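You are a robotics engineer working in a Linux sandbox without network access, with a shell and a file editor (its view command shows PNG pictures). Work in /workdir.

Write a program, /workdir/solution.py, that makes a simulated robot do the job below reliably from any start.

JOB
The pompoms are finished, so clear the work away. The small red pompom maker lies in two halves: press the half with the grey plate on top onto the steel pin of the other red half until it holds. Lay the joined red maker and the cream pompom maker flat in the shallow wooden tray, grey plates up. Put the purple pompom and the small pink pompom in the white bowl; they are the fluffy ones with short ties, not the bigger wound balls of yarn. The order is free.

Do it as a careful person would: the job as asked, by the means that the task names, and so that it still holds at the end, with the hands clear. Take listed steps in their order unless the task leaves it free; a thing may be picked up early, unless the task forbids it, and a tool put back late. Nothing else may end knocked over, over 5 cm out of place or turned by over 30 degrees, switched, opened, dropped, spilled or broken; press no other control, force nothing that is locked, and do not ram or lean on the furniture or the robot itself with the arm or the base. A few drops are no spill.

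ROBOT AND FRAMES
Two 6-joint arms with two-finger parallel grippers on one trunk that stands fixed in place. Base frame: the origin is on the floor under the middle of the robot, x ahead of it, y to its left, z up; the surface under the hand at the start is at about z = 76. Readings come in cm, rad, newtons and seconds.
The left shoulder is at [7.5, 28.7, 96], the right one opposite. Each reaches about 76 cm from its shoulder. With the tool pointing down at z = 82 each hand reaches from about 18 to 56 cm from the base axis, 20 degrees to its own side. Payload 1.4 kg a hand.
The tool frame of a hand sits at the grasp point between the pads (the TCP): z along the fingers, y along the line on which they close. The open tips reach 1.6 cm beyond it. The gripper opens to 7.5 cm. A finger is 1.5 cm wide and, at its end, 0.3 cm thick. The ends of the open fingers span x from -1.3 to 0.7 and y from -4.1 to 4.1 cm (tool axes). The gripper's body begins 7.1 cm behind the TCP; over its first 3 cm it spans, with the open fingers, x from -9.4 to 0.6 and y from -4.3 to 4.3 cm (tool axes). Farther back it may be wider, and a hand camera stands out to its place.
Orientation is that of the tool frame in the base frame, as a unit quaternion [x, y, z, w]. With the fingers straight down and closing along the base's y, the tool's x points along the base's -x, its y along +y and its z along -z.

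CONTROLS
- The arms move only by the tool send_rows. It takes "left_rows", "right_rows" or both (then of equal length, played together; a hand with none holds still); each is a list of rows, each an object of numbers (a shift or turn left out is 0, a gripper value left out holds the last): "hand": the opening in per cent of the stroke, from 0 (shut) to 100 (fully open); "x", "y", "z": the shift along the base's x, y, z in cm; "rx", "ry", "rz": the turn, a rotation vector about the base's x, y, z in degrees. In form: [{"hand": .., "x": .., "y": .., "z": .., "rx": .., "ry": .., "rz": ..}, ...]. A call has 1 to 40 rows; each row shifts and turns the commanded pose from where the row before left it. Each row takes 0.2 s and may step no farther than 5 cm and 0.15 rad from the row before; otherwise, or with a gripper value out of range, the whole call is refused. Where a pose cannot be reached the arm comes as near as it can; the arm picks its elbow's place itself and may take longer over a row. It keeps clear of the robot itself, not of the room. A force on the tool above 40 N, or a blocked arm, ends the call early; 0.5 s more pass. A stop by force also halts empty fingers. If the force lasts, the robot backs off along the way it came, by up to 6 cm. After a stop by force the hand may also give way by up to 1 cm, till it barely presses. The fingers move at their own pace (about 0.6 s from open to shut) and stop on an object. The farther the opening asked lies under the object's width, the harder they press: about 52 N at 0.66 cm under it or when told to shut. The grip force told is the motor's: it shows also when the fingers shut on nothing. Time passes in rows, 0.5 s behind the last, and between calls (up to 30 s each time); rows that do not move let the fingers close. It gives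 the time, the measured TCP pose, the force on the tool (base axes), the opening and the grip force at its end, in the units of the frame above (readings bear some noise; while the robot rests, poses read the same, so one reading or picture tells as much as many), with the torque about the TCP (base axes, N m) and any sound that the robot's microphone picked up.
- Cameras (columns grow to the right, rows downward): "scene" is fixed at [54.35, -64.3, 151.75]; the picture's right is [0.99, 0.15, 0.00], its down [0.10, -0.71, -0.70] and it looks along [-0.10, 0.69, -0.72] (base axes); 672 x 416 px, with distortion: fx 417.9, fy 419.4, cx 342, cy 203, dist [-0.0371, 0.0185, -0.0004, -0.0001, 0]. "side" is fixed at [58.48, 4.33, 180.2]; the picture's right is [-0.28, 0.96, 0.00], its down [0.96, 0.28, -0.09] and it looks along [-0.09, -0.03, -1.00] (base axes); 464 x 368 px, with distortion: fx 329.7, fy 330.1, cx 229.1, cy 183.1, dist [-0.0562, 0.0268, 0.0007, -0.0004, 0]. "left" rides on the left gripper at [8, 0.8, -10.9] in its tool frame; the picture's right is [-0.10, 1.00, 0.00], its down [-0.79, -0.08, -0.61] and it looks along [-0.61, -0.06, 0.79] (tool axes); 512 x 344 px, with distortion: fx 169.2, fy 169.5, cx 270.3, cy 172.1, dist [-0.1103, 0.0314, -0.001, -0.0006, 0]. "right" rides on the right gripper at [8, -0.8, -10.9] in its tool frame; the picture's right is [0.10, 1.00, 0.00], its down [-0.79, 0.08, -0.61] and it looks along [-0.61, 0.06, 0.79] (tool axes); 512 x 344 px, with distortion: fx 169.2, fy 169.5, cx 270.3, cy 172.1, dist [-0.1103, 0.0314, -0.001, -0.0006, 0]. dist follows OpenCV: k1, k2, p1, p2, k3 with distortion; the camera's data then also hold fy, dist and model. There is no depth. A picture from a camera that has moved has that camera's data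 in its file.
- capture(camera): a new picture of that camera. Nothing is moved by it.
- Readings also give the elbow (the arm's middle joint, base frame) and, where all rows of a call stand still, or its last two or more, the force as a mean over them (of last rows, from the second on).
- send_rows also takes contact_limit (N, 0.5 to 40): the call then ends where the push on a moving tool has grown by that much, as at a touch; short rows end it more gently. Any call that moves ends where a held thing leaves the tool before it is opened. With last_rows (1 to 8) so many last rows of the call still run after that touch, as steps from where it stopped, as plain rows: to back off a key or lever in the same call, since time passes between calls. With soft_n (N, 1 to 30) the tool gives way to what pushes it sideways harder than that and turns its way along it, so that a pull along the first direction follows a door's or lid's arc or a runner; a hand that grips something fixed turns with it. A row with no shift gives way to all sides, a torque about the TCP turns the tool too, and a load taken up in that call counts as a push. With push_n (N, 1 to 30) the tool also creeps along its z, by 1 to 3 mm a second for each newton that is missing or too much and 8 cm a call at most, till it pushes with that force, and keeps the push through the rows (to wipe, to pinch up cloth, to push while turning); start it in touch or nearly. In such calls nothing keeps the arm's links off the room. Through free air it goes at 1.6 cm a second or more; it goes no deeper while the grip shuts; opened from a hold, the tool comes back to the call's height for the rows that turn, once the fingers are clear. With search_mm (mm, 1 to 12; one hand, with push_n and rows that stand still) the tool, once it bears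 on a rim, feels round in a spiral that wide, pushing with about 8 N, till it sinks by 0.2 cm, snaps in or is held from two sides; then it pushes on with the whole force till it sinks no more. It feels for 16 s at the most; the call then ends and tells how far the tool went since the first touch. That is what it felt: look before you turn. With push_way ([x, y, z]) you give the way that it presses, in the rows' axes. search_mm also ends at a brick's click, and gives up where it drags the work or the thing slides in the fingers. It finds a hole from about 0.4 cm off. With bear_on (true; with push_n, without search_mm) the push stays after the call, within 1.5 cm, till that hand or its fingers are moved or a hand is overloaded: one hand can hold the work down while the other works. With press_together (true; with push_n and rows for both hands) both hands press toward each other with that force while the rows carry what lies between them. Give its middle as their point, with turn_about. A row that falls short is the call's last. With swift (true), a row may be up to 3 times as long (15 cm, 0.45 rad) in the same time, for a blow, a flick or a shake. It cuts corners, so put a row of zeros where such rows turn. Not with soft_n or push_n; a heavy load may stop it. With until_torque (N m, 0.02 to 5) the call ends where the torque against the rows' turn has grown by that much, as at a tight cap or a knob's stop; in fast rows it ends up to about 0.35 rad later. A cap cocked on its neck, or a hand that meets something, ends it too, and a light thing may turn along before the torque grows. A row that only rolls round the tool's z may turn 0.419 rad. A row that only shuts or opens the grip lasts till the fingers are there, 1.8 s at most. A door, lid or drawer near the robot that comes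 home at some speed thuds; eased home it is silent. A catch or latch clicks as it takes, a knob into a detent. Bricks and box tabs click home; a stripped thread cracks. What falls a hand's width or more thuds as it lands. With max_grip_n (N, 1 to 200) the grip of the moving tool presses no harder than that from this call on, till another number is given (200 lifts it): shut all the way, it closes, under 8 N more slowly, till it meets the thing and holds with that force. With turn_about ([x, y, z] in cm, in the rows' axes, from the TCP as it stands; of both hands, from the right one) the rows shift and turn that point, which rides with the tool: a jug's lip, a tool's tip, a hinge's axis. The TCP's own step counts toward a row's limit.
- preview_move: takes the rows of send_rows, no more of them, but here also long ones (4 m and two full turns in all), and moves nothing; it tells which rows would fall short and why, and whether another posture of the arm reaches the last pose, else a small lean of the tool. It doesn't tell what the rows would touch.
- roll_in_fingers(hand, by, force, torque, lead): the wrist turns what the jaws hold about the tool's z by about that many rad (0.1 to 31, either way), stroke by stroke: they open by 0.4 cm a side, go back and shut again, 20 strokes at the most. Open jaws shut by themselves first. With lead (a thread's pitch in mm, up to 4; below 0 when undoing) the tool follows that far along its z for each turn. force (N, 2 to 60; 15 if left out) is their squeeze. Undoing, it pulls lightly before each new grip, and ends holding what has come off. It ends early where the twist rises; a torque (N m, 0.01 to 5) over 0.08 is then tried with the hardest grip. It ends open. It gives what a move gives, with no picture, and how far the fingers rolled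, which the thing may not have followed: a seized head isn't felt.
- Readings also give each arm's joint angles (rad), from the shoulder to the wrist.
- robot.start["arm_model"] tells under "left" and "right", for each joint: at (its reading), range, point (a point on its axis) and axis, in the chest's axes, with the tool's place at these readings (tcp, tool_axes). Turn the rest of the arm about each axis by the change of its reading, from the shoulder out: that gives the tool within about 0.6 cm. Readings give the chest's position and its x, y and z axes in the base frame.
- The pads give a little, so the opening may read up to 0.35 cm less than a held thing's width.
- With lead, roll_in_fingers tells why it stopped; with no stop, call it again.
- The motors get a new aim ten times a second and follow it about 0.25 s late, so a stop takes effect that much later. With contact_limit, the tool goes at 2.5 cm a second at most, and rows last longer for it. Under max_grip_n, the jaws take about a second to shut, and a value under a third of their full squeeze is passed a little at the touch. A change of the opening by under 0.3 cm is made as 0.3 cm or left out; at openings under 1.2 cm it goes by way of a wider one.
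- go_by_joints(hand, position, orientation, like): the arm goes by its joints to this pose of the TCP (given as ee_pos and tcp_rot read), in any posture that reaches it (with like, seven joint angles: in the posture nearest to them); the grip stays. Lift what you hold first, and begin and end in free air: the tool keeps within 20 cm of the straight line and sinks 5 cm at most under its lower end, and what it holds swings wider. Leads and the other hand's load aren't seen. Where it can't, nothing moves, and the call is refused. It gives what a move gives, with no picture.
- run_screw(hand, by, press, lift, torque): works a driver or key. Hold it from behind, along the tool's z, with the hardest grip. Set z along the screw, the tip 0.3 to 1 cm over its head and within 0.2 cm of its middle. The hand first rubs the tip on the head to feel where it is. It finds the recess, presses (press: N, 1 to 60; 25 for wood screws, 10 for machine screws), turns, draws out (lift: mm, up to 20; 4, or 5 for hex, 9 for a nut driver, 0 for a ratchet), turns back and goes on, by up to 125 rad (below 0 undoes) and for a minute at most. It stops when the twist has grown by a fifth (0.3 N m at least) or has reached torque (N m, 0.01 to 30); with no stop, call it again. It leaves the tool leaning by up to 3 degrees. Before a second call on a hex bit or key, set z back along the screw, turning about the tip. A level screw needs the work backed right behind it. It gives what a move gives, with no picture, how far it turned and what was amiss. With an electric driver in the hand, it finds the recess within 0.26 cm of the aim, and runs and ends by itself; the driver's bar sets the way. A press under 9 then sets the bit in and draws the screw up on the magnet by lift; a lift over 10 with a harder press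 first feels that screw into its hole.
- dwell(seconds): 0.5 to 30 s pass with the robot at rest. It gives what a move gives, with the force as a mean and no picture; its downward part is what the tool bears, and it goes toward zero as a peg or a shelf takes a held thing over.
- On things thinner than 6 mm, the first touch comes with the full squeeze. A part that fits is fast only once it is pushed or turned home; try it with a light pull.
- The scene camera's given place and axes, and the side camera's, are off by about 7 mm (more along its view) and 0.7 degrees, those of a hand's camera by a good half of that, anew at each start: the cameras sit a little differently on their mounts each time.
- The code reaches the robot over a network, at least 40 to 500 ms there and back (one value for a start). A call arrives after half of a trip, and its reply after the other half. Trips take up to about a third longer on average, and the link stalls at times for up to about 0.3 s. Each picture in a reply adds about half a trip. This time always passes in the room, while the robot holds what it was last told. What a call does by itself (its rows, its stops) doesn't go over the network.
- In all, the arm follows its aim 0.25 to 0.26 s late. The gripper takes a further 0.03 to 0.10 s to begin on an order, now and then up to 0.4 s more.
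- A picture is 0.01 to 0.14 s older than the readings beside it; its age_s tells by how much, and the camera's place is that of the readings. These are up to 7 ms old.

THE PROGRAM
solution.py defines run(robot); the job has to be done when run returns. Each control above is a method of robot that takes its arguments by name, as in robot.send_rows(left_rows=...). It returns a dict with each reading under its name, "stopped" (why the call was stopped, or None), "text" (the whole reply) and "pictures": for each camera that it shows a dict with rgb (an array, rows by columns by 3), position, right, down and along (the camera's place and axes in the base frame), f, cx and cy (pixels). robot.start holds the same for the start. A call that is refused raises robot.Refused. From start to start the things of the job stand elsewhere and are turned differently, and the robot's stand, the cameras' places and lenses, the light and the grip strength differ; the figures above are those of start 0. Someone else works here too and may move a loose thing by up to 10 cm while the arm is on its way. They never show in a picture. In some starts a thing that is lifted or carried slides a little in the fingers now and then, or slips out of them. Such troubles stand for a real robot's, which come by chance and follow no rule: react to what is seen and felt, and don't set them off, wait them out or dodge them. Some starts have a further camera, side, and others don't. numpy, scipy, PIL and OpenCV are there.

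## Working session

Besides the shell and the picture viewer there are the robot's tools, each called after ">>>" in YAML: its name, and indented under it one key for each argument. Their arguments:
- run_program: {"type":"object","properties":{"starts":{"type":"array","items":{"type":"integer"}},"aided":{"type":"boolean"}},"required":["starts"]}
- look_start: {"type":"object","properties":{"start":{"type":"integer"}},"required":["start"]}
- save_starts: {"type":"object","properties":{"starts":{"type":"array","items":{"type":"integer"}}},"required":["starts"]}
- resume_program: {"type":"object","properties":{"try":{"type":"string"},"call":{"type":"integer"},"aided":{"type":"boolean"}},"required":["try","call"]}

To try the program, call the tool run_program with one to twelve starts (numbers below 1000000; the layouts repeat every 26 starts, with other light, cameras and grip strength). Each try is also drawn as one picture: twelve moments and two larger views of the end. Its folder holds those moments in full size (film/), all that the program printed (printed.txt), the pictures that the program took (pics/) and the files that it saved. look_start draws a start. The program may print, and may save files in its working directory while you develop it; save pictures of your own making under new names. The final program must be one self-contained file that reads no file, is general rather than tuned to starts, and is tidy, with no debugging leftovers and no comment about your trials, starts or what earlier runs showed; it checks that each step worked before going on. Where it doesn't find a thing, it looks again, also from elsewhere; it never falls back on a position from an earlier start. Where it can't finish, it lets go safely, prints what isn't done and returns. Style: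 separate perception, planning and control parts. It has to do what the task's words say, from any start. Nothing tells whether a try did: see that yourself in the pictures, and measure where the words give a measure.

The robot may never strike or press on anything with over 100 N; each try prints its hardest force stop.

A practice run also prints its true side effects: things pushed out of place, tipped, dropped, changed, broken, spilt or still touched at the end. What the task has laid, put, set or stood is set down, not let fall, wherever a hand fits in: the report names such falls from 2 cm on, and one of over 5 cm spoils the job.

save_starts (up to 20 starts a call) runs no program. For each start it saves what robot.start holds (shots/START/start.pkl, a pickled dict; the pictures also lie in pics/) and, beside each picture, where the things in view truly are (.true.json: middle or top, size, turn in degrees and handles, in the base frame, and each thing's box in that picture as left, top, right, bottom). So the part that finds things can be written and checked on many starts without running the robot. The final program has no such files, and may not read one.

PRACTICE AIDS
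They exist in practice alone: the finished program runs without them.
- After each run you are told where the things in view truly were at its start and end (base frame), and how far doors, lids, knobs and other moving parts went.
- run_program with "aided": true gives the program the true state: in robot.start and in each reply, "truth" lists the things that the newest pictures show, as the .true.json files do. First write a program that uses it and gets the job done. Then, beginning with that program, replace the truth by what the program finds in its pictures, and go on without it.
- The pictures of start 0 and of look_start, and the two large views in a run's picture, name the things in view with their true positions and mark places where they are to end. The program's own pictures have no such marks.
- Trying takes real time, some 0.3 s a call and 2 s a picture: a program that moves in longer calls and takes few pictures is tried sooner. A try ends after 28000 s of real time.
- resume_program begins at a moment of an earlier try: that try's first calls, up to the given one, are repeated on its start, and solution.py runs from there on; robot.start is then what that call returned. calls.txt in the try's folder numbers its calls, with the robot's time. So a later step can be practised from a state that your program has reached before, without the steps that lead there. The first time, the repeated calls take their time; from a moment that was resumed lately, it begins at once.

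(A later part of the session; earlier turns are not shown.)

```bash
cd /workdir; cut -c1-175 runs/011_start2/trace.txt | head -48; echo ======; cut -c1-175 runs/011_start0/trace.txt | head -40
```

```text
#4 p1 SURVEY tray:[32.   7.1] bowl:[ 57.2 -28.9]e0.8 half:[ 35.8 -22.7]e0.7 pin:[ 32.2 -12.2]e0.7 cream:[51.8 -4.7] purple:[ 60.6 -10.8]e0.7 pink:[48.2  9.3]e0.7 {'scene': [0.
ERRAND half ('half', 'direct')
   #6 p2 see half 0.75 s1.0 [ 36.08 -21.97  75.79] d [ 0.3  0.7 -0.2] tilt [ 2.8 -2.1] err [0.1 0. ]
   #6 grasp right lean 0 az -269
   #10 p3 see half 0.73 s1.0 [ 36.06 -22.    75.71] d [-0.  -0.  -0.1] tilt [ 1.7 -0. ] err [0.1 0. ]
   #12 p4 see half 0.72 s1.0 [ 36.04 -22.07  75.69] d [-0.  -0.1 -0. ] tilt [-0.7  0.2] err [ 0.  -0.1]
   #23 lowered, borne True off [0.13 0.05 0.19] lag 1.6
   #25 shut w 4.52 F 33.5
   #27 p5 hold half [-0.    0.03  2.01] d [ 0.13 -0.07  0.02] turn [-0.4  1.2  0.1]
   #29 p6 see pin 0.86 s0.8 [ 32.16 -12.01  76.22] d [-0.2 -0.6  0.1] tilt [-0.1  3.4] err [-0.2 -0.5]
   #29 place [ 32.16 -12.01  77.92] cost 0.5 lean 1
   #38 p7 beneath 0.68 rel [-0.15  0.08  2.78] tilt 0.2 toolz 80.98 true [-0.4 -0.1  3.3]
   #42 p8 beneath 0.67 rel [-0.1   0.    2.77] tilt 0.3 toolz 80.93 true [-0.3 -0.2  3.3]
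   #57 lowered, borne True off [ 0.14 -0.07  1.05] lag 1.6
   #57 threaded True [0.11 0.12 1.25]
   #58 TEXT ['heard: snap']
   #59 pressed snap=True z 79.38
   #63 p9 hold half [0.23 0.02 1.71] d [ 0.23 -0.01 -0.29] turn [-1.4  4.9  0.5]
   #63 p9 hangs True side 0.83 table 0.01 true [-0.1  0.   1.6]
ONWARD direct
   #65 p10 hold red [-0.12  0.14  3.78] d [-0.53  0.07  0.37] turn [-0.4 -4.   0.4]
   #65 p10 see tray 0.78 s0.7 [32.53  7.21 75.98] d [ 0.3 -0.6 -0. ] tilt [ 2. -1.] err [ 0.4 -0.5]
   #65 place [26.61  8.19 76.38] cost 0.2 lean 3
   #82 lowered, borne True off [0.05 0.11 1.4 ] lag 1.6
   #89 p12 see tray 0.87 s0.8 [31.96  6.79 75.97] d [-0.6 -0.4 -0. ] tilt [2.4 1.5] err [-0.1 -0.9]
   #89 p12 see red 0.79 s1.0 [25.97  7.76 76.37] d [-0. -0. -0.] tilt [-0.3  0.1] err [-0.2 -1.2]
   #89 CHECK ['red'] True
#92 p14 SURVEY tray:[32.3  7.5] bowl:[ 57.4 -28.5]e0.3 cream:[52.1 -4.3] purple:[ 60.9 -10.4]e0.2 pink:[48.5  9.7]e0.3 {'scene': [0.0, 0.0], 'side': [0.3, 0.4]}
ERRAND cream ('cream', 'direct')
   #94 p15 see cream 0.52 s1.0 [52.12 -3.59 75.76] d [ 0.1  0.7 -0.2] tilt [ 2.3 -1.4] err [0.1 0.4]
   #94 grasp right lean 28 az 81
   #98 p16 see cream 0.55 s1.0 [52.27 -3.85 75.82] d [ 0.2 -0.3  0.1] tilt [ 0.9 -0.3] err [0.3 0.1]
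   #101 p17 see cream 0.55 s1.0 [52.2  -3.92 75.65] d [-0.1 -0.1 -0.2] tilt [-0.6 -0.3] err [0.2 0.1]
   #114 shut w 6.52 F 33.8
   #117 p18 hold cream [0.22 0.01 2.11] d [-0.18 -0.09  0.15] turn [-0.1 -1.4 -0.3]
   #119 p19 see tray 0.82 s0.5 [33.16  7.41 75.37] d [ 0.6 -0.  -0.5] tilt [-0.4 -1. ] err [ 1.1 -0.3]
   #119 place [39.07  6.38 75.77] cost 0.7 lean 27
   #135 lowered, borne True off [0.25 0.41 1.81] lag 1.8
   #142 p21 see tray 0.87 s0.8 [32.02  6.86 75.95] d [-1.1 -0.5  0.6] tilt [2.4 1.4] err [-0.1 -0.8]
   #142 p21 see cream 0.58 s1.0 [38.81  6.14 76.11] d [-0.5 -0.7  0. ] tilt [0.4 0.9] err [-0.1 -0.7]
   #142 CHECK ['cream'] True
#145 p23 SURVEY tray:[32.3  7.8] bowl:[ 57.4 -28.2]e0.0 purple:[ 60.9 -10.1]e0.1 pink:[48.5 10. ]e0.2 {'scene': [0.0, 0.0], 'side': [0.3, 0.8]}
ERRAND purple ('purple', 'direct')
   #147 p24 see purple 0.97 s1.0 [ 60.41 -10.33  75.81] d [-0.5 -0.3 -0.2] tilt [0.2 1.4] err [-0.5 -0.1]
   #147 grasp right lean 35 az 15
   #151 p25 see purple 0.97 s1.0 [ 61.11 -10.4   75.48] d [ 0.7 -0.1 -0.3] tilt [-0.5 -0.6] err [ 0.2 -0.2]
   #157 p26 see purple 0.93 s1.0 [ 61.42 -10.17  75.47] d [ 0.3  0.2 -0. ] tilt [ 1.9 -3.9] err [0.5 0. ]
   #169 shut w 2.02 F 5.3
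======
#4 p1 SURVEY tray:[40.6 17.7]e0.6 bowl:[ 67.7 -25.4]e0.9 half:[ 45.4 -16.4]e0.8 pin:[51.2 -2.6]e0.7 cream:[61.5  1.4] purple:[70.2 -4.7]e0.9 pink:[57.8 15.4]e0.6 {'scene': [0.
ERRAND half ('half', 'direct')
   #6 p2 see half 0.73 s1.0 [ 46.26 -17.09  76.16] d [ 0.9 -0.7  0.2] tilt [-0.9 -1.5] err [ 0.3 -0.1]
   #6 grasp right lean 15 az 84
   #11 p3 see half 0.80 s1.0 [ 46.42 -16.93  76.  ] d [ 0.2  0.2 -0.2] tilt [ 1.9 -1.9] err [0.4 0.1]
   #14 p4 see half 0.77 s1.0 [ 46.28 -16.84  76.05] d [-0.1  0.1  0.1] tilt [-0.2  1. ] err [0.3 0.2]
   #20 shut w 4.49 F 35.4
   #22 p5 hold half [-0.5  -0.    1.85] d [-0.11  0.03  0.01] turn [ 0.   1.7 -0.4]
   #24 p6 see pin 0.90 s0.7 [51.32 -2.56 76.47] d [-0.3  0.4  0.5] tilt [ 2.4 -0.8] err [-0.5  0.5]
   #24 p6 nb  purple [69.81 -3.22 76.86] d [-0.4  1.4  0.9] err [-1.1  2. ]
   #24 SETBACK there is no good way to put the red half with the grey plate down
   #27 place [ 39. -12.  76.] cost 0.7 lean 14
   #41 lowered, borne True off [0.05 0.04 1.44] lag 1.8
#50 p11 SURVEY tray:[40.6 17.8]e0.7 bowl:[ 67.7 -25.3]e0.9 half:[ 38.6 -11.4]e0.9 pin:[51.2 -2.6]e0.8 cream:[61.5  1.4] purple:[70.2 -4.6]e0.9 pink:[57.9 15.4]e0.6 {'scene': [
ERRAND half ('half', 'direct')
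   #52 p12 see half 0.73 s1.0 [ 38.94 -12.17  76.39] d [ 0.4 -0.7  0.4] tilt [-1.1 -1.1] err [-0.3 -0.1]
   #52 grasp right lean 15 az -2
   #56 p13 see half 0.77 s1.0 [ 39.17 -12.26  76.14] d [ 0.2 -0.1 -0.2] tilt [-0.6 -2.3] err [-0.  -0.2]
   #58 p14 see half 0.75 s1.0 [ 39.09 -12.23  76.11] d [-0.1  0.  -0. ] tilt [0.2 0.5] err [-0.1 -0.1]
   #65 shut w 4.49 F 35.8
   #67 p15 hold half [-0.46 -0.01  1.85] d [ 0.07 -0.18  0.06] turn [ 0.6 -0.3  0.7]
   #69 p16 see pin 0.91 s0.6 [51.57 -2.65 76.42] d [ 0.3 -0.1  0.4] tilt [ 1.3 -2.3] err [-0.2  0.5]
   #69 p16 nb  purple [70.11 -3.3  77.04] d [-0.1  1.4  1. ] err [-0.8  1.9]
   #69 SETBACK there is no good way to put the red half with the grey plate down
   #72 place [ 42. -21.  76.] cost 0.9 lean 16
   #85 lowered, borne True off [-0.11 -0.02  1.4 ] lag 1.7
#94 p21 SURVEY tray:[40.6 17.8]e0.7 bowl:[ 67.7 -25.3]e0.9 half:[ 41.6 -20.4]e0.9 pin:[51.3 -2.5]e0.8 cream:[61.5  1.4] purple:[70.2 -4.6]e0.9 pink:[57.9 15.5]e0.6 {'scene': [
ERRAND half ('half', 'direct')
   #96 p22 see half 0.76 s1.0 [ 41.77 -21.02  76.3 ] d [ 0.1 -0.6  0.3] tilt [-1.5  0. ] err [-0.4 -0. ]
   #96 grasp right lean 0 az -27
   #100 p23 see half 0.74 s1.0 [ 42.28 -20.99  75.86] d [ 0.5  0.  -0.4] tilt [-0.1 -3.1] err [0.1 0. ]
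   #103 p24 see half 0.76 s1.0 [ 42.3  -21.19  75.65] d [ 0.  -0.2 -0.2] tilt [-0. -0.] err [ 0.1 -0.2]
   #116 lowered, borne True off [ 0.1  -0.07  0.16] lag 1.7
   #118 shut w 4.49 F 35.5
   #120 SETBACK there is no good way to put the red half with the grey plate down
   #123 place [ 42. -12.  76.] cost 0.4 lean 0
   #126 lowered, borne False off [-0.01 -0.02 -0.36] lag 0.5
   #136 lowered, borne True off [-0.04  0.07  1.18] lag 1.8
#145 p30 SURVEY tray:[40.6 17.8]e0.7 bowl:[ 67.7 -25.3]e0.9 half:[ 41.2 -11.5]e0.8 pin:[51.2 -2.5]e0.8 cream:[61.5  1.4] purple:[70.2 -4.6]e0.9 pink:[57.8 15.4]e0.6 {'scene': 
ERRAND half ('pin', 'relay')
```

View /workdir/runs/011_start2/film.png

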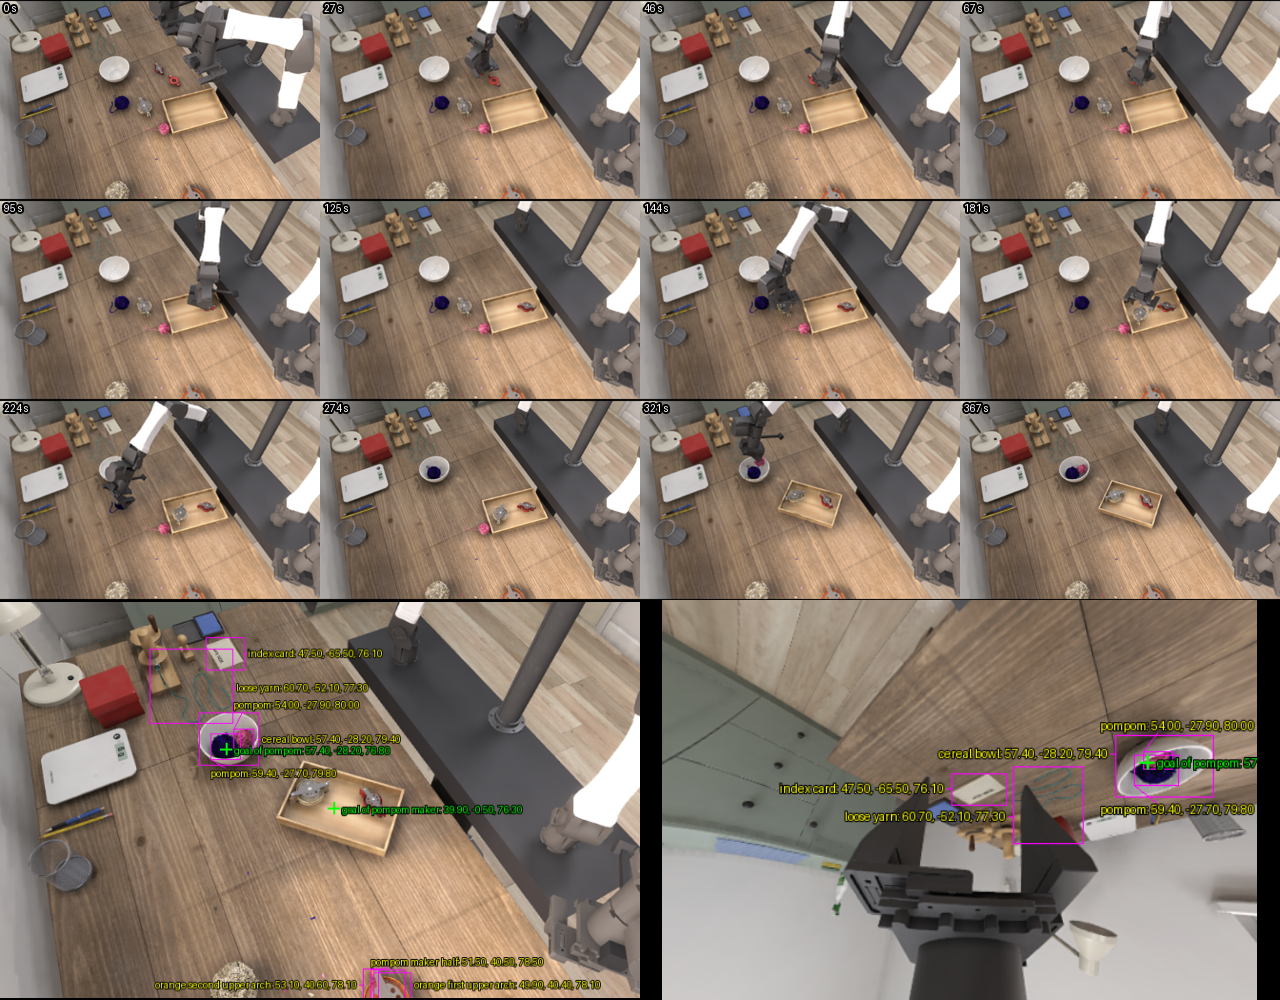

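```bash
cd /workdir && ls && wc -l src/*.py && cat src/a_geometry.py src/b_shapes.py
```

```text
dev
pics
runs
shots
solution.py
src
start0
truth.py
v
   93 src/a_geometry.py
  212 src/b_shapes.py
  620 src/c_perception.py
  374 src/d_planning.py
  184 src/e_control.py
  305 src/f_job.py
 1788 total
"""Clear the pompom work away: join the red maker, lay both makers in the tray, put both pompoms in the bowl.

The parts are geometry, shapes, perception, planning, control and the job itself. Lengths are in cm, angles in rad.
"""
import itertools
from collections import Counter, defaultdict
from contextlib import suppress
from dataclasses import dataclass
from functools import partial

import cv2
import numpy as np
from scipy.spatial.transform import Rotation

TABLE_Z = 76.0
UP = np.array([0.0, 0.0, 1.0])
SIDES = ("right", "left")


# ======================================================================================================== geometry

def rotation(vector):
    return cv2.Rodrigues(np.asarray(vector, float))[0]


def rotation_vector(matrix):
    return Rotation.from_matrix(matrix).as_rotvec()


def wrap(angle, period=2 * np.pi):
    return (angle + period / 2) % period - period / 2


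def length(vector):
    return np.linalg.norm(vector, axis=-1)


def heading(vector):
    return np.arctan2(vector[..., 1], vector[..., 0])


def along(angle):
    return np.array([np.cos(angle), np.sin(angle), 0.0])


def uprighting(normal):
    """The least rotation that turns the normal straight up."""
    axis = np.cross(normal, UP)
    return rotation(axis * np.arctan2(length(axis), normal[2]) / (length(axis) + 1e-12))


@dataclass(frozen=True)
class Pose:
    rot: np.ndarray
    pos: np.ndarray

    @staticmethod
    def flat(x, y, z, yaw=0.0):
        return Pose(rotation(yaw * UP), np.array([x, y, z], float))

    def __call__(self, points):
        return np.asarray(points, float) @ self.rot.T + self.pos

    def __matmul__(self, other):
        return Pose(self.rot @ other.rot, self(other.pos))

    def inverse(self):
        return Pose(self.rot.T, -self.rot.T @ self.pos)

    def shifted(self, step):
        return Pose(self.rot, self.pos + step)

    def turned(self, matrix, about=None):
        about = self.pos if about is None else about
        return Pose(matrix @ self.rot, about + matrix @ (self.pos - about))

    @property
    def normal(self):
        return self.rot[:, 2]

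    @property
    def yaw(self):
        return heading(self.rot[:, 0])

    @property
    def tilt(self):
        return np.arccos(np.clip(self.rot[2, 2], -1, 1))




def apart(one, other):
    return length((one.pos - other.pos)[:2])
# ========================================================================================================== shapes
# A thing's outline is that of a few convex pieces. Its frame stands on the table under its middle, x along its length.

MARK = -1

# How a picture's channels (brightness, red minus green, blue minus green, yellowness) drop outward across an edge.
RED_EDGE = (0, 7, 0, 0)
NOT_RED_EDGE = (0, -7, 0, 0)
GREY_EDGE = (0, -6, 6, 0)
GREY_ON_RED = (0, -8, 4, 0)
CREAM_EDGE = (0, -20, 3, 0)
GREY_ON_CREAM = (0, 0, 14, 0)
PURPLE_EDGE = (-1, 0, 1.5, -2)
PINK_EDGE = (0, 5, 2, 0)
WHITE_EDGE = (1, -5, 5, 0)
WHITE_RIM_EDGE = (4, -3, 3, 0)
YELLOW_EDGE = (0, 0, 0, 20)
DARK_EDGE = (-7, 0, 0, 0)
BRIGHT_EDGE = (6.5, 0, 0, 0)
SHADED_EDGE = (-4, 0, 0, 0)


@dataclass(frozen=True)
class Piece:
    """Pieces of one layer merge and hide those of lower layers; a mark hides nothing and is hidden by nothing."""
    points: np.ndarray
    layer: int
    edge: tuple
    edge_on_lower: tuple = None

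    def moved(self, pose):
        return Piece(pose(self.points), self.layer, self.edge, self.edge_on_lower)


@dataclass(frozen=True)
class Strips:
    """Long flat faces, as points on their edges: each with the point across the face, its run, facing and edge."""
    points: np.ndarray
    across: np.ndarray
    runs: np.ndarray
    facings: np.ndarray
    edges: np.ndarray


def circle(radius, z, x=0.0, y=0.0, count=24):
    angles = np.arange(count) * 2 * np.pi / count
    return np.c_[x + radius * np.cos(angles), y + radius * np.sin(angles), np.full(count, z)]


def lathe(profile, x=0.0, count=24):
    return np.vstack([circle(radius, z, x, 0.0, count) for radius, z in profile])


def prism(corners, *heights):
    return np.array([[x, y, z] for x, y in corners for z in heights], float)


def rectangle(half_x, half_y):
    return [(half_x, half_y), (-half_x, half_y), (-half_x, -half_y), (half_x, -half_y)]


def both_ends(points):
    return [points, points * [-1, -1, 1]]


def ball(radius, centre_z):
    rings = [(radius * np.cos(a), centre_z + radius * np.sin(a)) for a in np.linspace(-1.5, 1.5, 15)]
    return lathe(rings, count=32)


@dataclass(frozen=True)
class MakerSize:
    ring: float
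    hinge: float
    disc: float
    bar: float
    hole: float
    hole_at: float
    logo: float


RED_SIZE = MakerSize(ring=2.28, hinge=3.25, disc=1.68, bar=0.54, hole=0.24, hole_at=1.19, logo=0.27)
CREAM_SIZE = MakerSize(ring=3.28, hinge=4.25, disc=2.42, bar=0.56, hole=0.36, hole_at=1.72, logo=0.38)
HALF_HEIGHT = 1.6
JOINED_LIFT = 1.7
PIN_TOP = 2.6


def arch_solids(size):
    """The coloured parts of a half that lies on its plate."""
    ring, hinge = size.ring, size.hinge
    solids = [lathe([(ring, 0.79), (ring, 1.3), (ring - 0.1, 1.44), (ring - 0.35, 1.55), (ring - 0.7, 1.6)], count=64)]
    solids += both_ends(prism([(ring - 0.3, -0.3), (ring - 0.3, 0.3), (hinge, -0.3), (hinge, 0.3)], 0.24, 1.46))
    solids += both_ends(lathe([(0.49, 0.22), (0.49, 1.5)], hinge))
    tab = [(hinge + 0.35, 0.35), (hinge + 0.35, 0.5), (hinge + 1.03, 0.65), (hinge + 1.03, 0.79)]
    return solids + both_ends(prism(tab, 0.32, 1.46))


def lower_half(size, edge):
    return [Piece(solid, 0, edge) for solid in arch_solids(size)]


def upper_half(size, edge, plate_on_arch, lift=0.0):
    bar = [(size.bar, 0.0), (size.bar, 0.29)]
    plate = [lathe([(size.disc, 0.04), (size.disc, 0.08)], count=48),
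             np.vstack([lathe(bar, size.hinge), lathe(bar, -size.hinge)])]
    hole_angles = [side * np.pi / 2 + step * 0.694 for side in (1, -1) for step in (-1, 0, 1)]
    pieces = lower_half(size, edge) + [Piece(solid, 1, GREY_EDGE, plate_on_arch) for solid in plate]
    pieces += [Piece(circle(size.hole, 0.04, *size.hole_at * along(a)[:2]), MARK, DARK_EDGE) for a in hole_angles]
    pieces.append(Piece(circle(size.logo, 0.0), MARK, BRIGHT_EDGE))
    mirror = Pose(np.diag([1.0, 1.0, -1.0]), (HALF_HEIGHT + lift) * UP)
    return [piece.moved(mirror) for piece in pieces]


def pin_half():
    marks = [circle(0.87, 1.39, count=32)] + both_ends(circle(0.19, 1.48, RED_SIZE.hinge))
    return lower_half(RED_SIZE, RED_EDGE) + [Piece(mark, MARK, NOT_RED_EDGE) for mark in marks]


def whole_maker(size, edge, plate_on_arch):
    return lower_half(size, edge) + upper_half(size, edge, plate_on_arch, JOINED_LIFT)


def tray_strips():
    """The rim and the inner and outer walls of the tray."""
    outer, inner = (prism(rectangle(*half_size), 0.0) for half_size in (TRAY_OUTER, TRAY_INNER))
    rows = []
    for a, b in zip(range(4), (1, 2, 3, 0)):
        run = (outer[b] - outer[a]) / length(outer[b] - outer[a])
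        outward = np.cross(run, UP)
        for share in np.linspace(0.06, 0.94, int(length(outer[b] - outer[a]))):
            outside, inside = (corners[a] + share * (corners[b] - corners[a]) for corners in (outer, inner))
            outside_top, inside_top = outside + TRAY_HEIGHT * UP, inside + TRAY_HEIGHT * UP
            for one, other, facing, edge in [(outside_top, inside_top, UP, BRIGHT_EDGE),
                                             (outside_top, outside, outward, YELLOW_EDGE),
                                             (inside_top, inside + TRAY_FLOOR * UP, -outward, YELLOW_EDGE)]:
                rows += [(one, other, run, facing, edge), (other, one, run, facing, edge)]
    return Strips(*(np.array(column, float) for column in zip(*rows)))


@dataclass(frozen=True, eq=False)
class Kind:
    """A sort of thing. Swatches pair a colour with points that show it; confined colours end at its outline.

    It is gripped at grip_height, grip_depth behind the fingertips.
    """
    name: str
    form: str
    shape: object
    swatches: list
    radius: float
    height: float
    half_length: float = 0.0
    grip_height: float = 0.0
    grip_depth: float = 0.0
    confined: tuple = ()

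    @property
    def middle(self):
        return self.grip_height * UP


def pompom(colour, radius, centre_z, edge):
    return Kind(f"{colour} pompom", "pompom", [Piece(ball(radius, centre_z), 0, edge)],
                [(colour, circle(radius / 2, centre_z))], radius, centre_z + radius,
                grip_height=centre_z, grip_depth=1.6, confined=(colour,))


TRAY_OUTER, TRAY_INNER, TRAY_FLOOR, TRAY_HEIGHT = np.array([13.0, 8.5]), np.array([12.4, 7.9]), 0.4, 3.0
BOWL_OUTSIDE = np.array([(3.0, 0.0), (4.6, 1.0), (6.1, 2.7), (7.1, 4.8), (7.5, 6.8)])
BOWL_INSIDE = np.array([(2.7, 0.8), (4.4, 1.5), (5.7, 2.9), (6.7, 4.9), (7.1, 6.8)])
BOWL_RIM = circle(*BOWL_OUTSIDE[-1], count=48)

PIN_HALF = Kind("red half with the pin", "maker", pin_half(), [("red", circle(1.55, 1.5))],
                radius=2.28, height=PIN_TOP, half_length=4.4, grip_height=1.05, grip_depth=0.7)
PLATE_HALF = Kind("red half with the grey plate", "maker", upper_half(RED_SIZE, RED_EDGE, GREY_ON_RED),
                  [("grey", circle(0.6, 1.6))],
                  radius=2.28, height=1.6, half_length=4.4, grip_height=0.6, grip_depth=0.45)
RED_MAKER = Kind("red maker", "maker", whole_maker(RED_SIZE, RED_EDGE, GREY_ON_RED), [("grey", circle(0.6, 3.3))],
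                 radius=2.28, height=3.3, half_length=4.4, grip_height=1.6, grip_depth=1.15)
CREAM_MAKER = Kind("cream maker", "maker", whole_maker(CREAM_SIZE, CREAM_EDGE, GREY_ON_CREAM),
                   [("grey", circle(1.0, 3.3))], radius=3.28, height=3.3, half_length=5.4,
                   grip_height=1.6, grip_depth=1.15, confined=("grey", "orange"))
PURPLE_POMPOM = pompom("purple", 3.15, 2.6, PURPLE_EDGE)
PINK_POMPOM = pompom("pink", 2.25, 2.0, PINK_EDGE)
BOWL = Kind("white bowl", "bowl",
            [Piece(lathe(BOWL_OUTSIDE, count=48), 0, WHITE_EDGE), Piece(BOWL_RIM, MARK, WHITE_RIM_EDGE)],
            [("grey", circle(6.0, 6.8))], radius=7.5, height=6.8)
TRAY = Kind("wooden tray", "tray", tray_strips(), [("pale", circle(5.0, 1.5))],
            radius=TRAY_OUTER[1], height=TRAY_HEIGHT, half_length=TRAY_OUTER[0])
HOMES = {RED_MAKER: TRAY, CREAM_MAKER: TRAY, PURPLE_POMPOM: BOWL, PINK_POMPOM: BOWL}

# The hand, in its tool frame. A finger's sections are (z, least x, thickness); its straight edge lies at FINGER_EDGE.
FULL_OPENING = 7.5
FINGER_EDGE = 0.6
FINGER_SECTIONS = [(1.6, -0.6, 0.22), (0.0, -2.05, 0.5), (-1.0, -2.7, 0.68), (-2.0, -3.4, 1.08), (-4.0, -6.0, 1.93),
                   (-5.5, -9.4, 2.6)]
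CAMERA_BOX = np.array([8.7, 0.0, -12.0])


def finger_solids(opening, sections=FINGER_SECTIONS):
    solids = []
    for side, pair in itertools.product((1, -1), zip(sections, sections[1:])):
        solids.append(np.array([[x, side * (opening / 2 + y), z] for z, least, thickness in pair
                                for x in (least, FINGER_EDGE) for y in (0.0, thickness)]))
    return solids


def hand_solids(opening):
    return finger_solids(opening) + [prism([(-9.4, -5.0), (-9.4, 5.0), (0.8, -5.0), (0.8, 5.0)], -5.2, -10.0)]
```

```bash
cd /workdir && cat src/d_planning.py
```

```text
# ======================================================================================================== planning
# A world maps each kind of thing to its pose. A hold is the pose of the tool in the frame of the thing it grips.

HOVER = 8.0
DETOUR_COST = 3.0
AZIMUTHS = np.radians(np.arange(0, 360, 15))
LOOKOUTS = [np.array([x, y, TABLE_Z]) for y in (-26.0, 0.0, 26.0) for x in (36.0, 56.0)]
LEANS = np.radians([0, -15, 10, 20, 28, 35, 41, 46, 50, 53, 56])


def tool_rotation(azimuth, lean):
    """Fingers that close level and lean from straight down toward the azimuth, with the camera behind them."""
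    return rotation(azimuth * UP) @ rotation([0, -lean, 0]) @ np.diag([-1.0, 1.0, -1.0])


def stack(poses):
    return np.array([pose.rot for pose in poses]), np.array([pose.pos for pose in poses])


class Reach:
    """Which tool poses an arm can take: it turns on its base, bends in one plane, and swings and rolls its wrist."""
    JOINTS = [0, 1, 3, 4, 5, 6]

    def __init__(self, start, side):
        model = start["arm_model"][side]
        chest = Pose(np.array(start["chest axes"], float).T, np.array(start["chest position"], float))
        tool = chest @ Pose(np.array(model["tool_axes"], float).T, np.array(model["tcp"], float))
        base, shoulder, elbow, pitch, swing, _ = chest(model["point"])[self.JOINTS]
        axes = np.array(model["axis"], float)[self.JOINTS] @ chest.rot.T
        wrist = swing + axes[4] * (axes[4] @ (pitch - swing))
        self.base = base * [1, 1, 0]
        self.shoulder = np.array([length((shoulder - base)[:2]), shoulder[2]])
        self.links = length(np.diff([shoulder, elbow, pitch, wrist], axis=0))
        self.wrist = tool.inverse()(wrist)
        level = np.cross(UP, wrist - base)
        senses = np.sign((axes * [UP, level, level, level, np.cross(level, wrist - pitch), tool.normal]).sum(axis=1))
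        leeway = (np.array(model["range"]).T - model["at"])[:, self.JOINTS]
        self.limits = self._angles(*stack([tool]))[0] + np.sort(senses * leeway, axis=0)

    def _angles(self, rots, places):
        upper, fore, last = self.links
        wrist = places + rots @ self.wrist - self.base
        bearing = heading(wrist)
        outward = np.c_[np.cos(bearing), np.sin(bearing), np.zeros(len(bearing))]
        fingers = rots[:, :, 2]
        dip = np.arctan2(-fingers[:, 2], (fingers * outward).sum(axis=1))
        swing = np.arcsin(np.clip((fingers * np.cross(outward, UP)).sum(axis=1), -1, 1))
        across = np.einsum("ni,nij->nj", -np.sin(dip)[:, None] * outward - np.cos(dip)[:, None] * UP, rots)
        span = np.c_[length(wrist[:, :2]) - last * np.cos(dip), wrist[:, 2] + last * np.sin(dip)] - self.shoulder
        bend = np.arccos(np.clip((length(span) ** 2 - upper ** 2 - fore ** 2) / (2 * upper * fore), -1, 1))
        upper_dip = -heading(span) - np.arctan2(fore * np.sin(bend), upper + fore * np.cos(bend))
        angles = np.c_[bearing, upper_dip, bend, dip - upper_dip - bend, swing, -heading(across)]
        return angles, upper + fore - length(span)

    def slack(self, rots, places):
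        """About how far each pose is from the end of the arm's reach; below zero beyond it."""
        angles, stretch = self._angles(rots, places)
        return np.minimum(stretch, 15 * np.minimum(angles - self.limits[0], self.limits[1] - angles).min(axis=1))

    def draw_in(self, pose):
        """The shift toward the arm's base that brings a pose just beyond its stretch within it."""
        stretch = self._angles(*stack([pose]))[1][0]
        return 1.1 * min(stretch - 0.6, 0.0) * along(heading(pose.pos - self.base))

    def distance(self, point):
        return length((point - self.base)[..., :2])

    def sag(self, point):
        """About how far the hand stays under its aim out there."""
        return 0.05 * max(self.distance(point) - 35.0, 0.0)

    def pose(self, radius, bearing, z, lean):
        return Pose(tool_rotation(bearing, lean), self.base + radius * along(bearing) + z * UP)


def gap(kind, pose, points):
    """How far the points are from a thing, which counts as solid down to the table; below zero inside it."""
    local = (points - pose.pos) @ pose.rot
    flat, above = local[..., :2], local[..., 2] - kind.height
    if kind.form == "pompom":
        return np.hypot(length(flat), np.maximum(local[..., 2] - kind.grip_height, 0)) - 0.8 * kind.radius
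    if kind is TRAY:
        aside = np.maximum((np.abs(flat) - TRAY_OUTER).max(axis=-1), (TRAY_INNER - np.abs(flat)).min(axis=-1))
    elif kind is BOWL:
        inside = np.interp(local[..., 2], BOWL_INSIDE[:, 1], BOWL_INSIDE[:, 0])
        aside = np.maximum(length(flat) - kind.radius, 0.85 * (inside - length(flat)))
    else:
        bar = length(np.maximum(np.abs(flat) - [kind.half_length - 0.8, 0], 0)) - 0.8
        aside = np.minimum(length(flat) - kind.radius, bar)
    return np.where((aside > 0) & (above > 0), np.hypot(aside, above), np.maximum(aside, above))


def clearance(rots, places, points, obstacles):
    """For each pose, the least gap between its points and the obstacles."""
    spread = points @ rots.transpose(0, 2, 1) + places[:, None]
    gaps = [gap(kind, pose, spread).min(axis=1) for kind, pose in obstacles.items()]
    return np.min(gaps + [np.full(len(places), np.inf)], axis=0)


def height_over_table(rots, places, points):
    return (rots[:, 2] @ points.T).min(axis=1) + places[:, 2] - TABLE_Z


def hand_points(opening):
    depths, least, thickness = np.array(FINGER_SECTIONS[::-1]).T
    fingers = [[x, side * (opening / 2 + np.interp(z, depths, thickness)), z]
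               for z in np.linspace(depths[0], depths[-1], 8) for side in (1, -1)
               for x in np.linspace(np.interp(z, depths, least), FINGER_EDGE, 3)]
    palm = [[x, y, -5.5] for x in (-9.4, -4.3, FINGER_EDGE) for y in (-2.0, 2.0)]
    return np.vstack([fingers, palm, camera_points()])


def camera_points():
    box = np.array(list(itertools.product((-1.2, 1.2), (-2.0, 0.0, 2.0), (-1.2, 1.2)))) + CAMERA_BOX
    return np.vstack([box, CAMERA_BOX * [0.5, 1, 1]])


def body_points(kind):
    if kind.form == "pompom":
        return lathe([(0.5 * kind.radius, 0.0), (kind.radius, kind.grip_height)], count=8)
    ends = [(side * kind.half_length * share, y) for side in (1, -1) for share in (0.75, 1.0) for y in (-0.7, 0.7)]
    return np.vstack([circle(kind.radius, 0.0, count=12), prism(ends, 0.0)])


def loose_opening(kind):
    """An opening that is just clear of the thing."""
    return min(FULL_OPENING, 2 * kind.radius + (0.3 if kind.form == "pompom" else 1.2))


def posture_costs(reach, tools, opening, obstacles, lean_weight=3.0):
    """What speaks against each of these tool poses: little reach to spare, a strong lean, things close by."""
    rots, places = stack(tools)
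    slack = np.minimum(reach.slack(rots, places), reach.slack(rots, places + HOVER * UP) + 0.8)
    room = height_over_table(rots, places, camera_points()) - 0.3
    usable = (slack > 1.0) & (room > 0.3)
    room[usable] = np.minimum(room[usable], clearance(rots[usable], places[usable], hand_points(opening), obstacles))
    lean = np.arccos(np.clip(-rots[:, 2, 2], -1, 1))
    costs = 0.5 * np.maximum(3.5 - slack, 0) ** 2 + lean_weight * lean ** 2 + 2 * np.maximum(1.8 - room, 0) ** 2
    return np.where(usable & (room > 0.0), costs, np.inf)


def make_hold(kind, azimuth, lean, shortfall=0.0):
    rot = tool_rotation(azimuth, lean)
    tip_z, tip_x, _ = FINGER_SECTIONS[0]
    depth = kind.grip_depth - shortfall
    place = kind.middle + 0.4 * shortfall * UP - rot @ [-0.44 * depth, 0, tip_z - depth]
    lowest = min((place + rot @ [x, 0, tip_z])[2] for x in (tip_x, FINGER_EDGE))
    return Pose(rot, place + max(0.15 - lowest, 0) * UP)


def possible_holds(kind):
    """Pairs of a hold and its cost. A maker is taken by its ring, clear of its hinges; a far pompom by the tips."""
    if kind.form == "pompom":
        return [(make_hold(kind, azimuth, lean, shortfall), 2.5 * shortfall ** 2)
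                for azimuth in AZIMUTHS for lean in LEANS for shortfall in (0.0, 0.5, 1.0)]
    return [(make_hold(kind, end + askew, lean), 6 * askew ** 2)
            for end in (0, np.pi) for askew in np.radians(np.arange(-40, 41, 10)) for lean in LEANS
            if abs(askew) < 0.45 + 0.5 * lean]


@dataclass
class Berths:
    """Poses in which a thing may be put down, each with a cost. The host is what it is put in or on, if anything."""
    host: Kind
    poses: list
    costs: np.ndarray


def free_berths(world, kind, host, poses, costs, wanted, least):
    room = clearance(*stack(poses), body_points(kind), without(world, kind))
    costs = costs + 2 * np.maximum(wanted - room, 0) ** 2
    keep = np.flatnonzero(room > least)
    return Berths(host, [poses[index] for index in keep], costs[keep])


def tray_berths(world, kind):
    """Places toward either end of the tray, which leaves the other end for the other maker."""
    spots = [(side * x, y) for side in (1, -1) for x in (4.0, 5.0, 6.0, 7.0) for y in (-3.0, -1.5, 0.0, 1.5, 3.0)]
    poses = [world[TRAY] @ Pose.flat(x, y, TRAY_FLOOR, yaw) for x, y in spots for yaw in AZIMUTHS]
    costs = np.repeat([0.3 * (abs(x) - 6) ** 2 + 0.05 * y ** 2 for x, y in spots], len(AZIMUTHS))
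    return free_berths(world, kind, TRAY, poses, costs, wanted=2.2, least=0.7)


def rest_height(world, kind, point):
    """How high a pompom's foot comes to rest over this point of the bowl, on the bowl or on the other pompom."""
    bowl, size = world[BOWL], kind.grip_height
    radii = np.linspace(0, BOWL_INSIDE[-1, 0], 30)
    aside = np.abs(radii - length((point - bowl.pos)[:2]))
    floor = np.interp(radii, *BOWL_INSIDE.T)
    heights = [bowl.pos[2] + (floor + np.sqrt(np.maximum(size ** 2 - aside ** 2, 0)))[aside < size].max()]
    for other, pose in without(world, kind).items():
        between, touching = length((point - pose.pos)[:2]), size + other.grip_height
        if other.form == "pompom" and between < touching:
            heights.append(pose(other.middle)[2] + np.sqrt(touching ** 2 - between ** 2))
    return max(heights) - size


def bowl_berths(world, kind):
    """Places low in the bowl, somewhat off its middle so that both pompoms lie side by side."""
    poses, costs = [], []
    for radius, angle in itertools.product((1.2, 2.2, 3.2), AZIMUTHS[::3]):
        point = world[BOWL].pos + radius * along(angle)
        height = rest_height(world, kind, point)
        for spare in (0.0, 0.6, 1.2):
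            poses.append(Pose.flat(*point[:2], height + spare))
            costs.append(1.5 * (height - world[BOWL].pos[2]) + 2.5 * spare)
    return Berths(BOWL, poses, np.array(costs))


def pin_berths(world):
    """The plate half seated on the pin half, in line with it."""
    return Berths(PIN_HALF, [world[PIN_HALF] @ Pose.flat(0, 0, JOINED_LIFT, yaw) for yaw in (0, np.pi)], np.zeros(2))


def table_berths(world, kind, taker, bareness):
    """Free places on the table from which the taker's arm can easily take the thing."""
    spots = [np.array([x, y, TABLE_Z]) for x in range(30, 49, 3) for y in range(-21, 22, 3)]
    poses, costs = [], []
    for spot in spots:
        if TRAY in world and (np.abs(world[TRAY].inverse()(spot)[:2]) < TRAY_OUTER).all():
            continue
        for askew in np.radians([0] if kind.form == "pompom" else [-40, -20, 0, 20, 40, 140, 160, 180, 200, 220]):
            poses.append(Pose.flat(*spot, heading(spot - taker.base) + askew))
            costs.append(0.03 * (taker.distance(spot) - 39) ** 2 + 0.04 * length(spot - world[kind].pos)
                         + np.sin(askew) ** 2 + 15 * (1 - bareness(spot)))
    return free_berths(world, kind, None, poses, np.array(costs), wanted=4.5, least=2.0)


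@dataclass
class Placement:
    cost: float
    berth: Pose = None
    tool: Pose = None


def plan_placement(reach, world, kind, hold, berths, near=None):
    """The best berth and tool pose for a thing held so. A maker keeps its lean; a pompom may be turned any way."""
    if not berths.poses:
        return Placement(np.inf)
    if kind.form == "pompom":
        middle = hold.inverse()(kind.middle)
        rots = [tool_rotation(azimuth, lean) for azimuth in AZIMUTHS for lean in LEANS]
        tools = [Pose(rot, berth(kind.middle) - rot @ middle) for berth in berths.poses for rot in rots]
    else:
        tools = [berth @ hold for berth in berths.poses]
    each = len(tools) // len(berths.poses)
    if berths.host is PIN_HALF:
        costs = posture_costs(reach, tools, loose_opening(kind), without(world, kind, PIN_HALF), lean_weight=30.0)
    else:
        costs = posture_costs(reach, tools, loose_opening(kind), without(world, kind))
    costs += np.repeat(berths.costs, each) + change_costs(tools, near)
    best = costs.argmin()
    return Placement(costs[best], berths.poses[best // each], tools[best]) if costs[best] < np.inf else Placement(np.inf)


def change_costs(tools, near):
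    """A slight preference for staying near the tool's present pose."""
    if near is None:
        return 0.0
    rots, places = stack(tools)
    turn = np.arccos(np.clip(((rots * near.rot).sum(axis=(1, 2)) - 1) / 2, -1, 1))
    return 1.5 * turn + 0.1 * length((places - near.pos)[:, :2])


@dataclass
class Transfer:
    """Which arm takes a thing by which hold, and the berth that it can then put it in."""
    cost: float
    side: str = None
    hold: Pose = None
    berth: Pose = None


def plan_transfer(reaches, world, kind, berths, near=None):
    """The best hold with which one arm can both take the thing and put it in one of the berths."""
    holds, hold_costs = zip(*possible_holds(kind))
    tools = [world[kind] @ hold for hold in holds]
    best = Transfer(np.inf)
    for side, reach in reaches.items():
        costs = posture_costs(reach, tools, FULL_OPENING, without(world, kind)) + hold_costs + change_costs(tools, near)
        for index in np.argsort(costs)[:1 if kind.form == "pompom" else None]:
            if costs[index] >= best.cost:
                break
            placement = plan_placement(reach, world, kind, holds[index], berths)
            if costs[index] + placement.cost < best.cost:
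                best = Transfer(costs[index] + placement.cost, side, holds[index], placement.berth)
    return best


@dataclass
class Errand:
    """A thing to move: to its goal, or, given a taker, to a place on the table that suits the taker's arm."""
    kind: Kind
    taker: Reach = None
    bareness: object = None

    def berths(self, world):
        if self.taker:
            return table_berths(world, self.kind, self.taker, self.bareness)
        if self.kind is PLATE_HALF:
            return pin_berths(world)
        return (tray_berths if HOMES[self.kind] is TRAY else bowl_berths)(world, self.kind)

    def plan(self, reaches, world, near=None):
        return plan_transfer(reaches, world, self.kind, self.berths(world), near)


def choose_errand(reaches, world, kind, bareness):
    """Take the thing straight to its goal, or first bring it or the pin half nearer; None if neither can be done."""
    direct = Errand(kind)
    best, least = direct, direct.plan(reaches, world).cost
    for moved, taker in itertools.product([kind, PIN_HALF] if kind is PLATE_HALF else [kind], reaches.values()):
        if least < DETOUR_COST:
            break
        detour = Errand(moved, taker, bareness)
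        first = detour.plan(reaches, world)
        if DETOUR_COST + first.cost < least:
            cost = DETOUR_COST + first.cost + min(direct.plan(reaches, {**world, moved: first.berth}).cost, 100.0)
            if cost < least:
                best, least = detour, cost
    return best if np.isfinite(least) else None


def choose_onward(reaches, side, world, kind, hold, bareness):
    """For a thing already held: straight to its home, or to the table in reach of the arm nearest to that."""
    direct = Errand(kind)
    if plan_placement(reaches[side], world, kind, hold, direct.berths(world)).cost < 2 * DETOUR_COST:
        return direct
    return Errand(kind, min(reaches.values(), key=lambda reach: reach.distance(world[HOMES[kind]].pos)), bareness)


def plan_look(reaches, world, point):
    """The arm and the pose, well above all things, from which a hand's camera shows this point best."""
    options = []
    for side, reach in reaches.items():
        bearing, distance = heading(point - reach.base), reach.distance(point)
        radii = np.repeat(np.minimum(max(distance, 28.0), [90.0, 66.0, 60.0, 54.0, 48.0, 40.0]), len(LEANS))
        tools = [reach.pose(radius, bearing, TABLE_Z + 15, lean) for radius, lean in zip(radii, itertools.cycle(LEANS))]
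        costs = posture_costs(reach, tools, FULL_OPENING, world) + 0.15 * (distance - radii) + 0.01 * distance
        options.append((costs.min(), side, tools[costs.argmin()]))
    return min(options, key=lambda option: option[0])[1:]


def swing_path(reach, start, goal):
    """Poses from start to goal that swing about the arm's base and never turn the wrist through its stop."""
    polar, leans = [], []
    for pose in (start, goal):
        bearing = heading(pose.pos - reach.base)
        azimuth = bearing + wrap(heading(pose.rot[:, 1]) - np.pi / 2 - bearing)
        polar.append(np.array([reach.distance(pose.pos), bearing, pose.pos[2], azimuth]))
        leans.append(rotation(-azimuth * UP) @ pose.rot)
    change, tip = polar[1] - polar[0], rotation_vector(leans[1] @ leans[0].T)
    count = 2 + int(max(length(goal.pos - start.pos) / 2.0, abs(change[3]) / 0.09, length(tip) / 0.09))
    path = []
    for share in np.linspace(0, 1, count):
        radius, bearing, z, azimuth = polar[0] + share * change
        path.append(Pose(rotation(azimuth * UP) @ rotation(share * tip) @ leans[0],
                         reach.base + radius * along(bearing) + z * UP))
    return path


def plan_route(reach, start, goal, points, obstacles, margin):
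    """The swing from start to goal, raised no more than it takes to keep the points clear of table and things."""
    path = swing_path(reach, start, goal)
    rots, places = stack(path)
    lifts = np.maximum(margin - height_over_table(rots, places, points), 0)
    for _ in range(30):
        lifts += 0.5 * (clearance(rots, places + lifts[:, None] * UP, points, obstacles) < margin)
    steps_apart = np.abs(np.subtract.outer(np.arange(len(path)), np.arange(len(path))))
    lifts = (lifts - np.maximum(steps_apart - 2, 0)).max(axis=1)
    route = [pose.shifted((lift + reach.sag(pose.pos)) * UP) for pose, lift in zip(path + [goal], [*lifts, 0.0])]
    return [pose.shifted(reach.draw_in(pose)) for pose in route[:1] + route]
```

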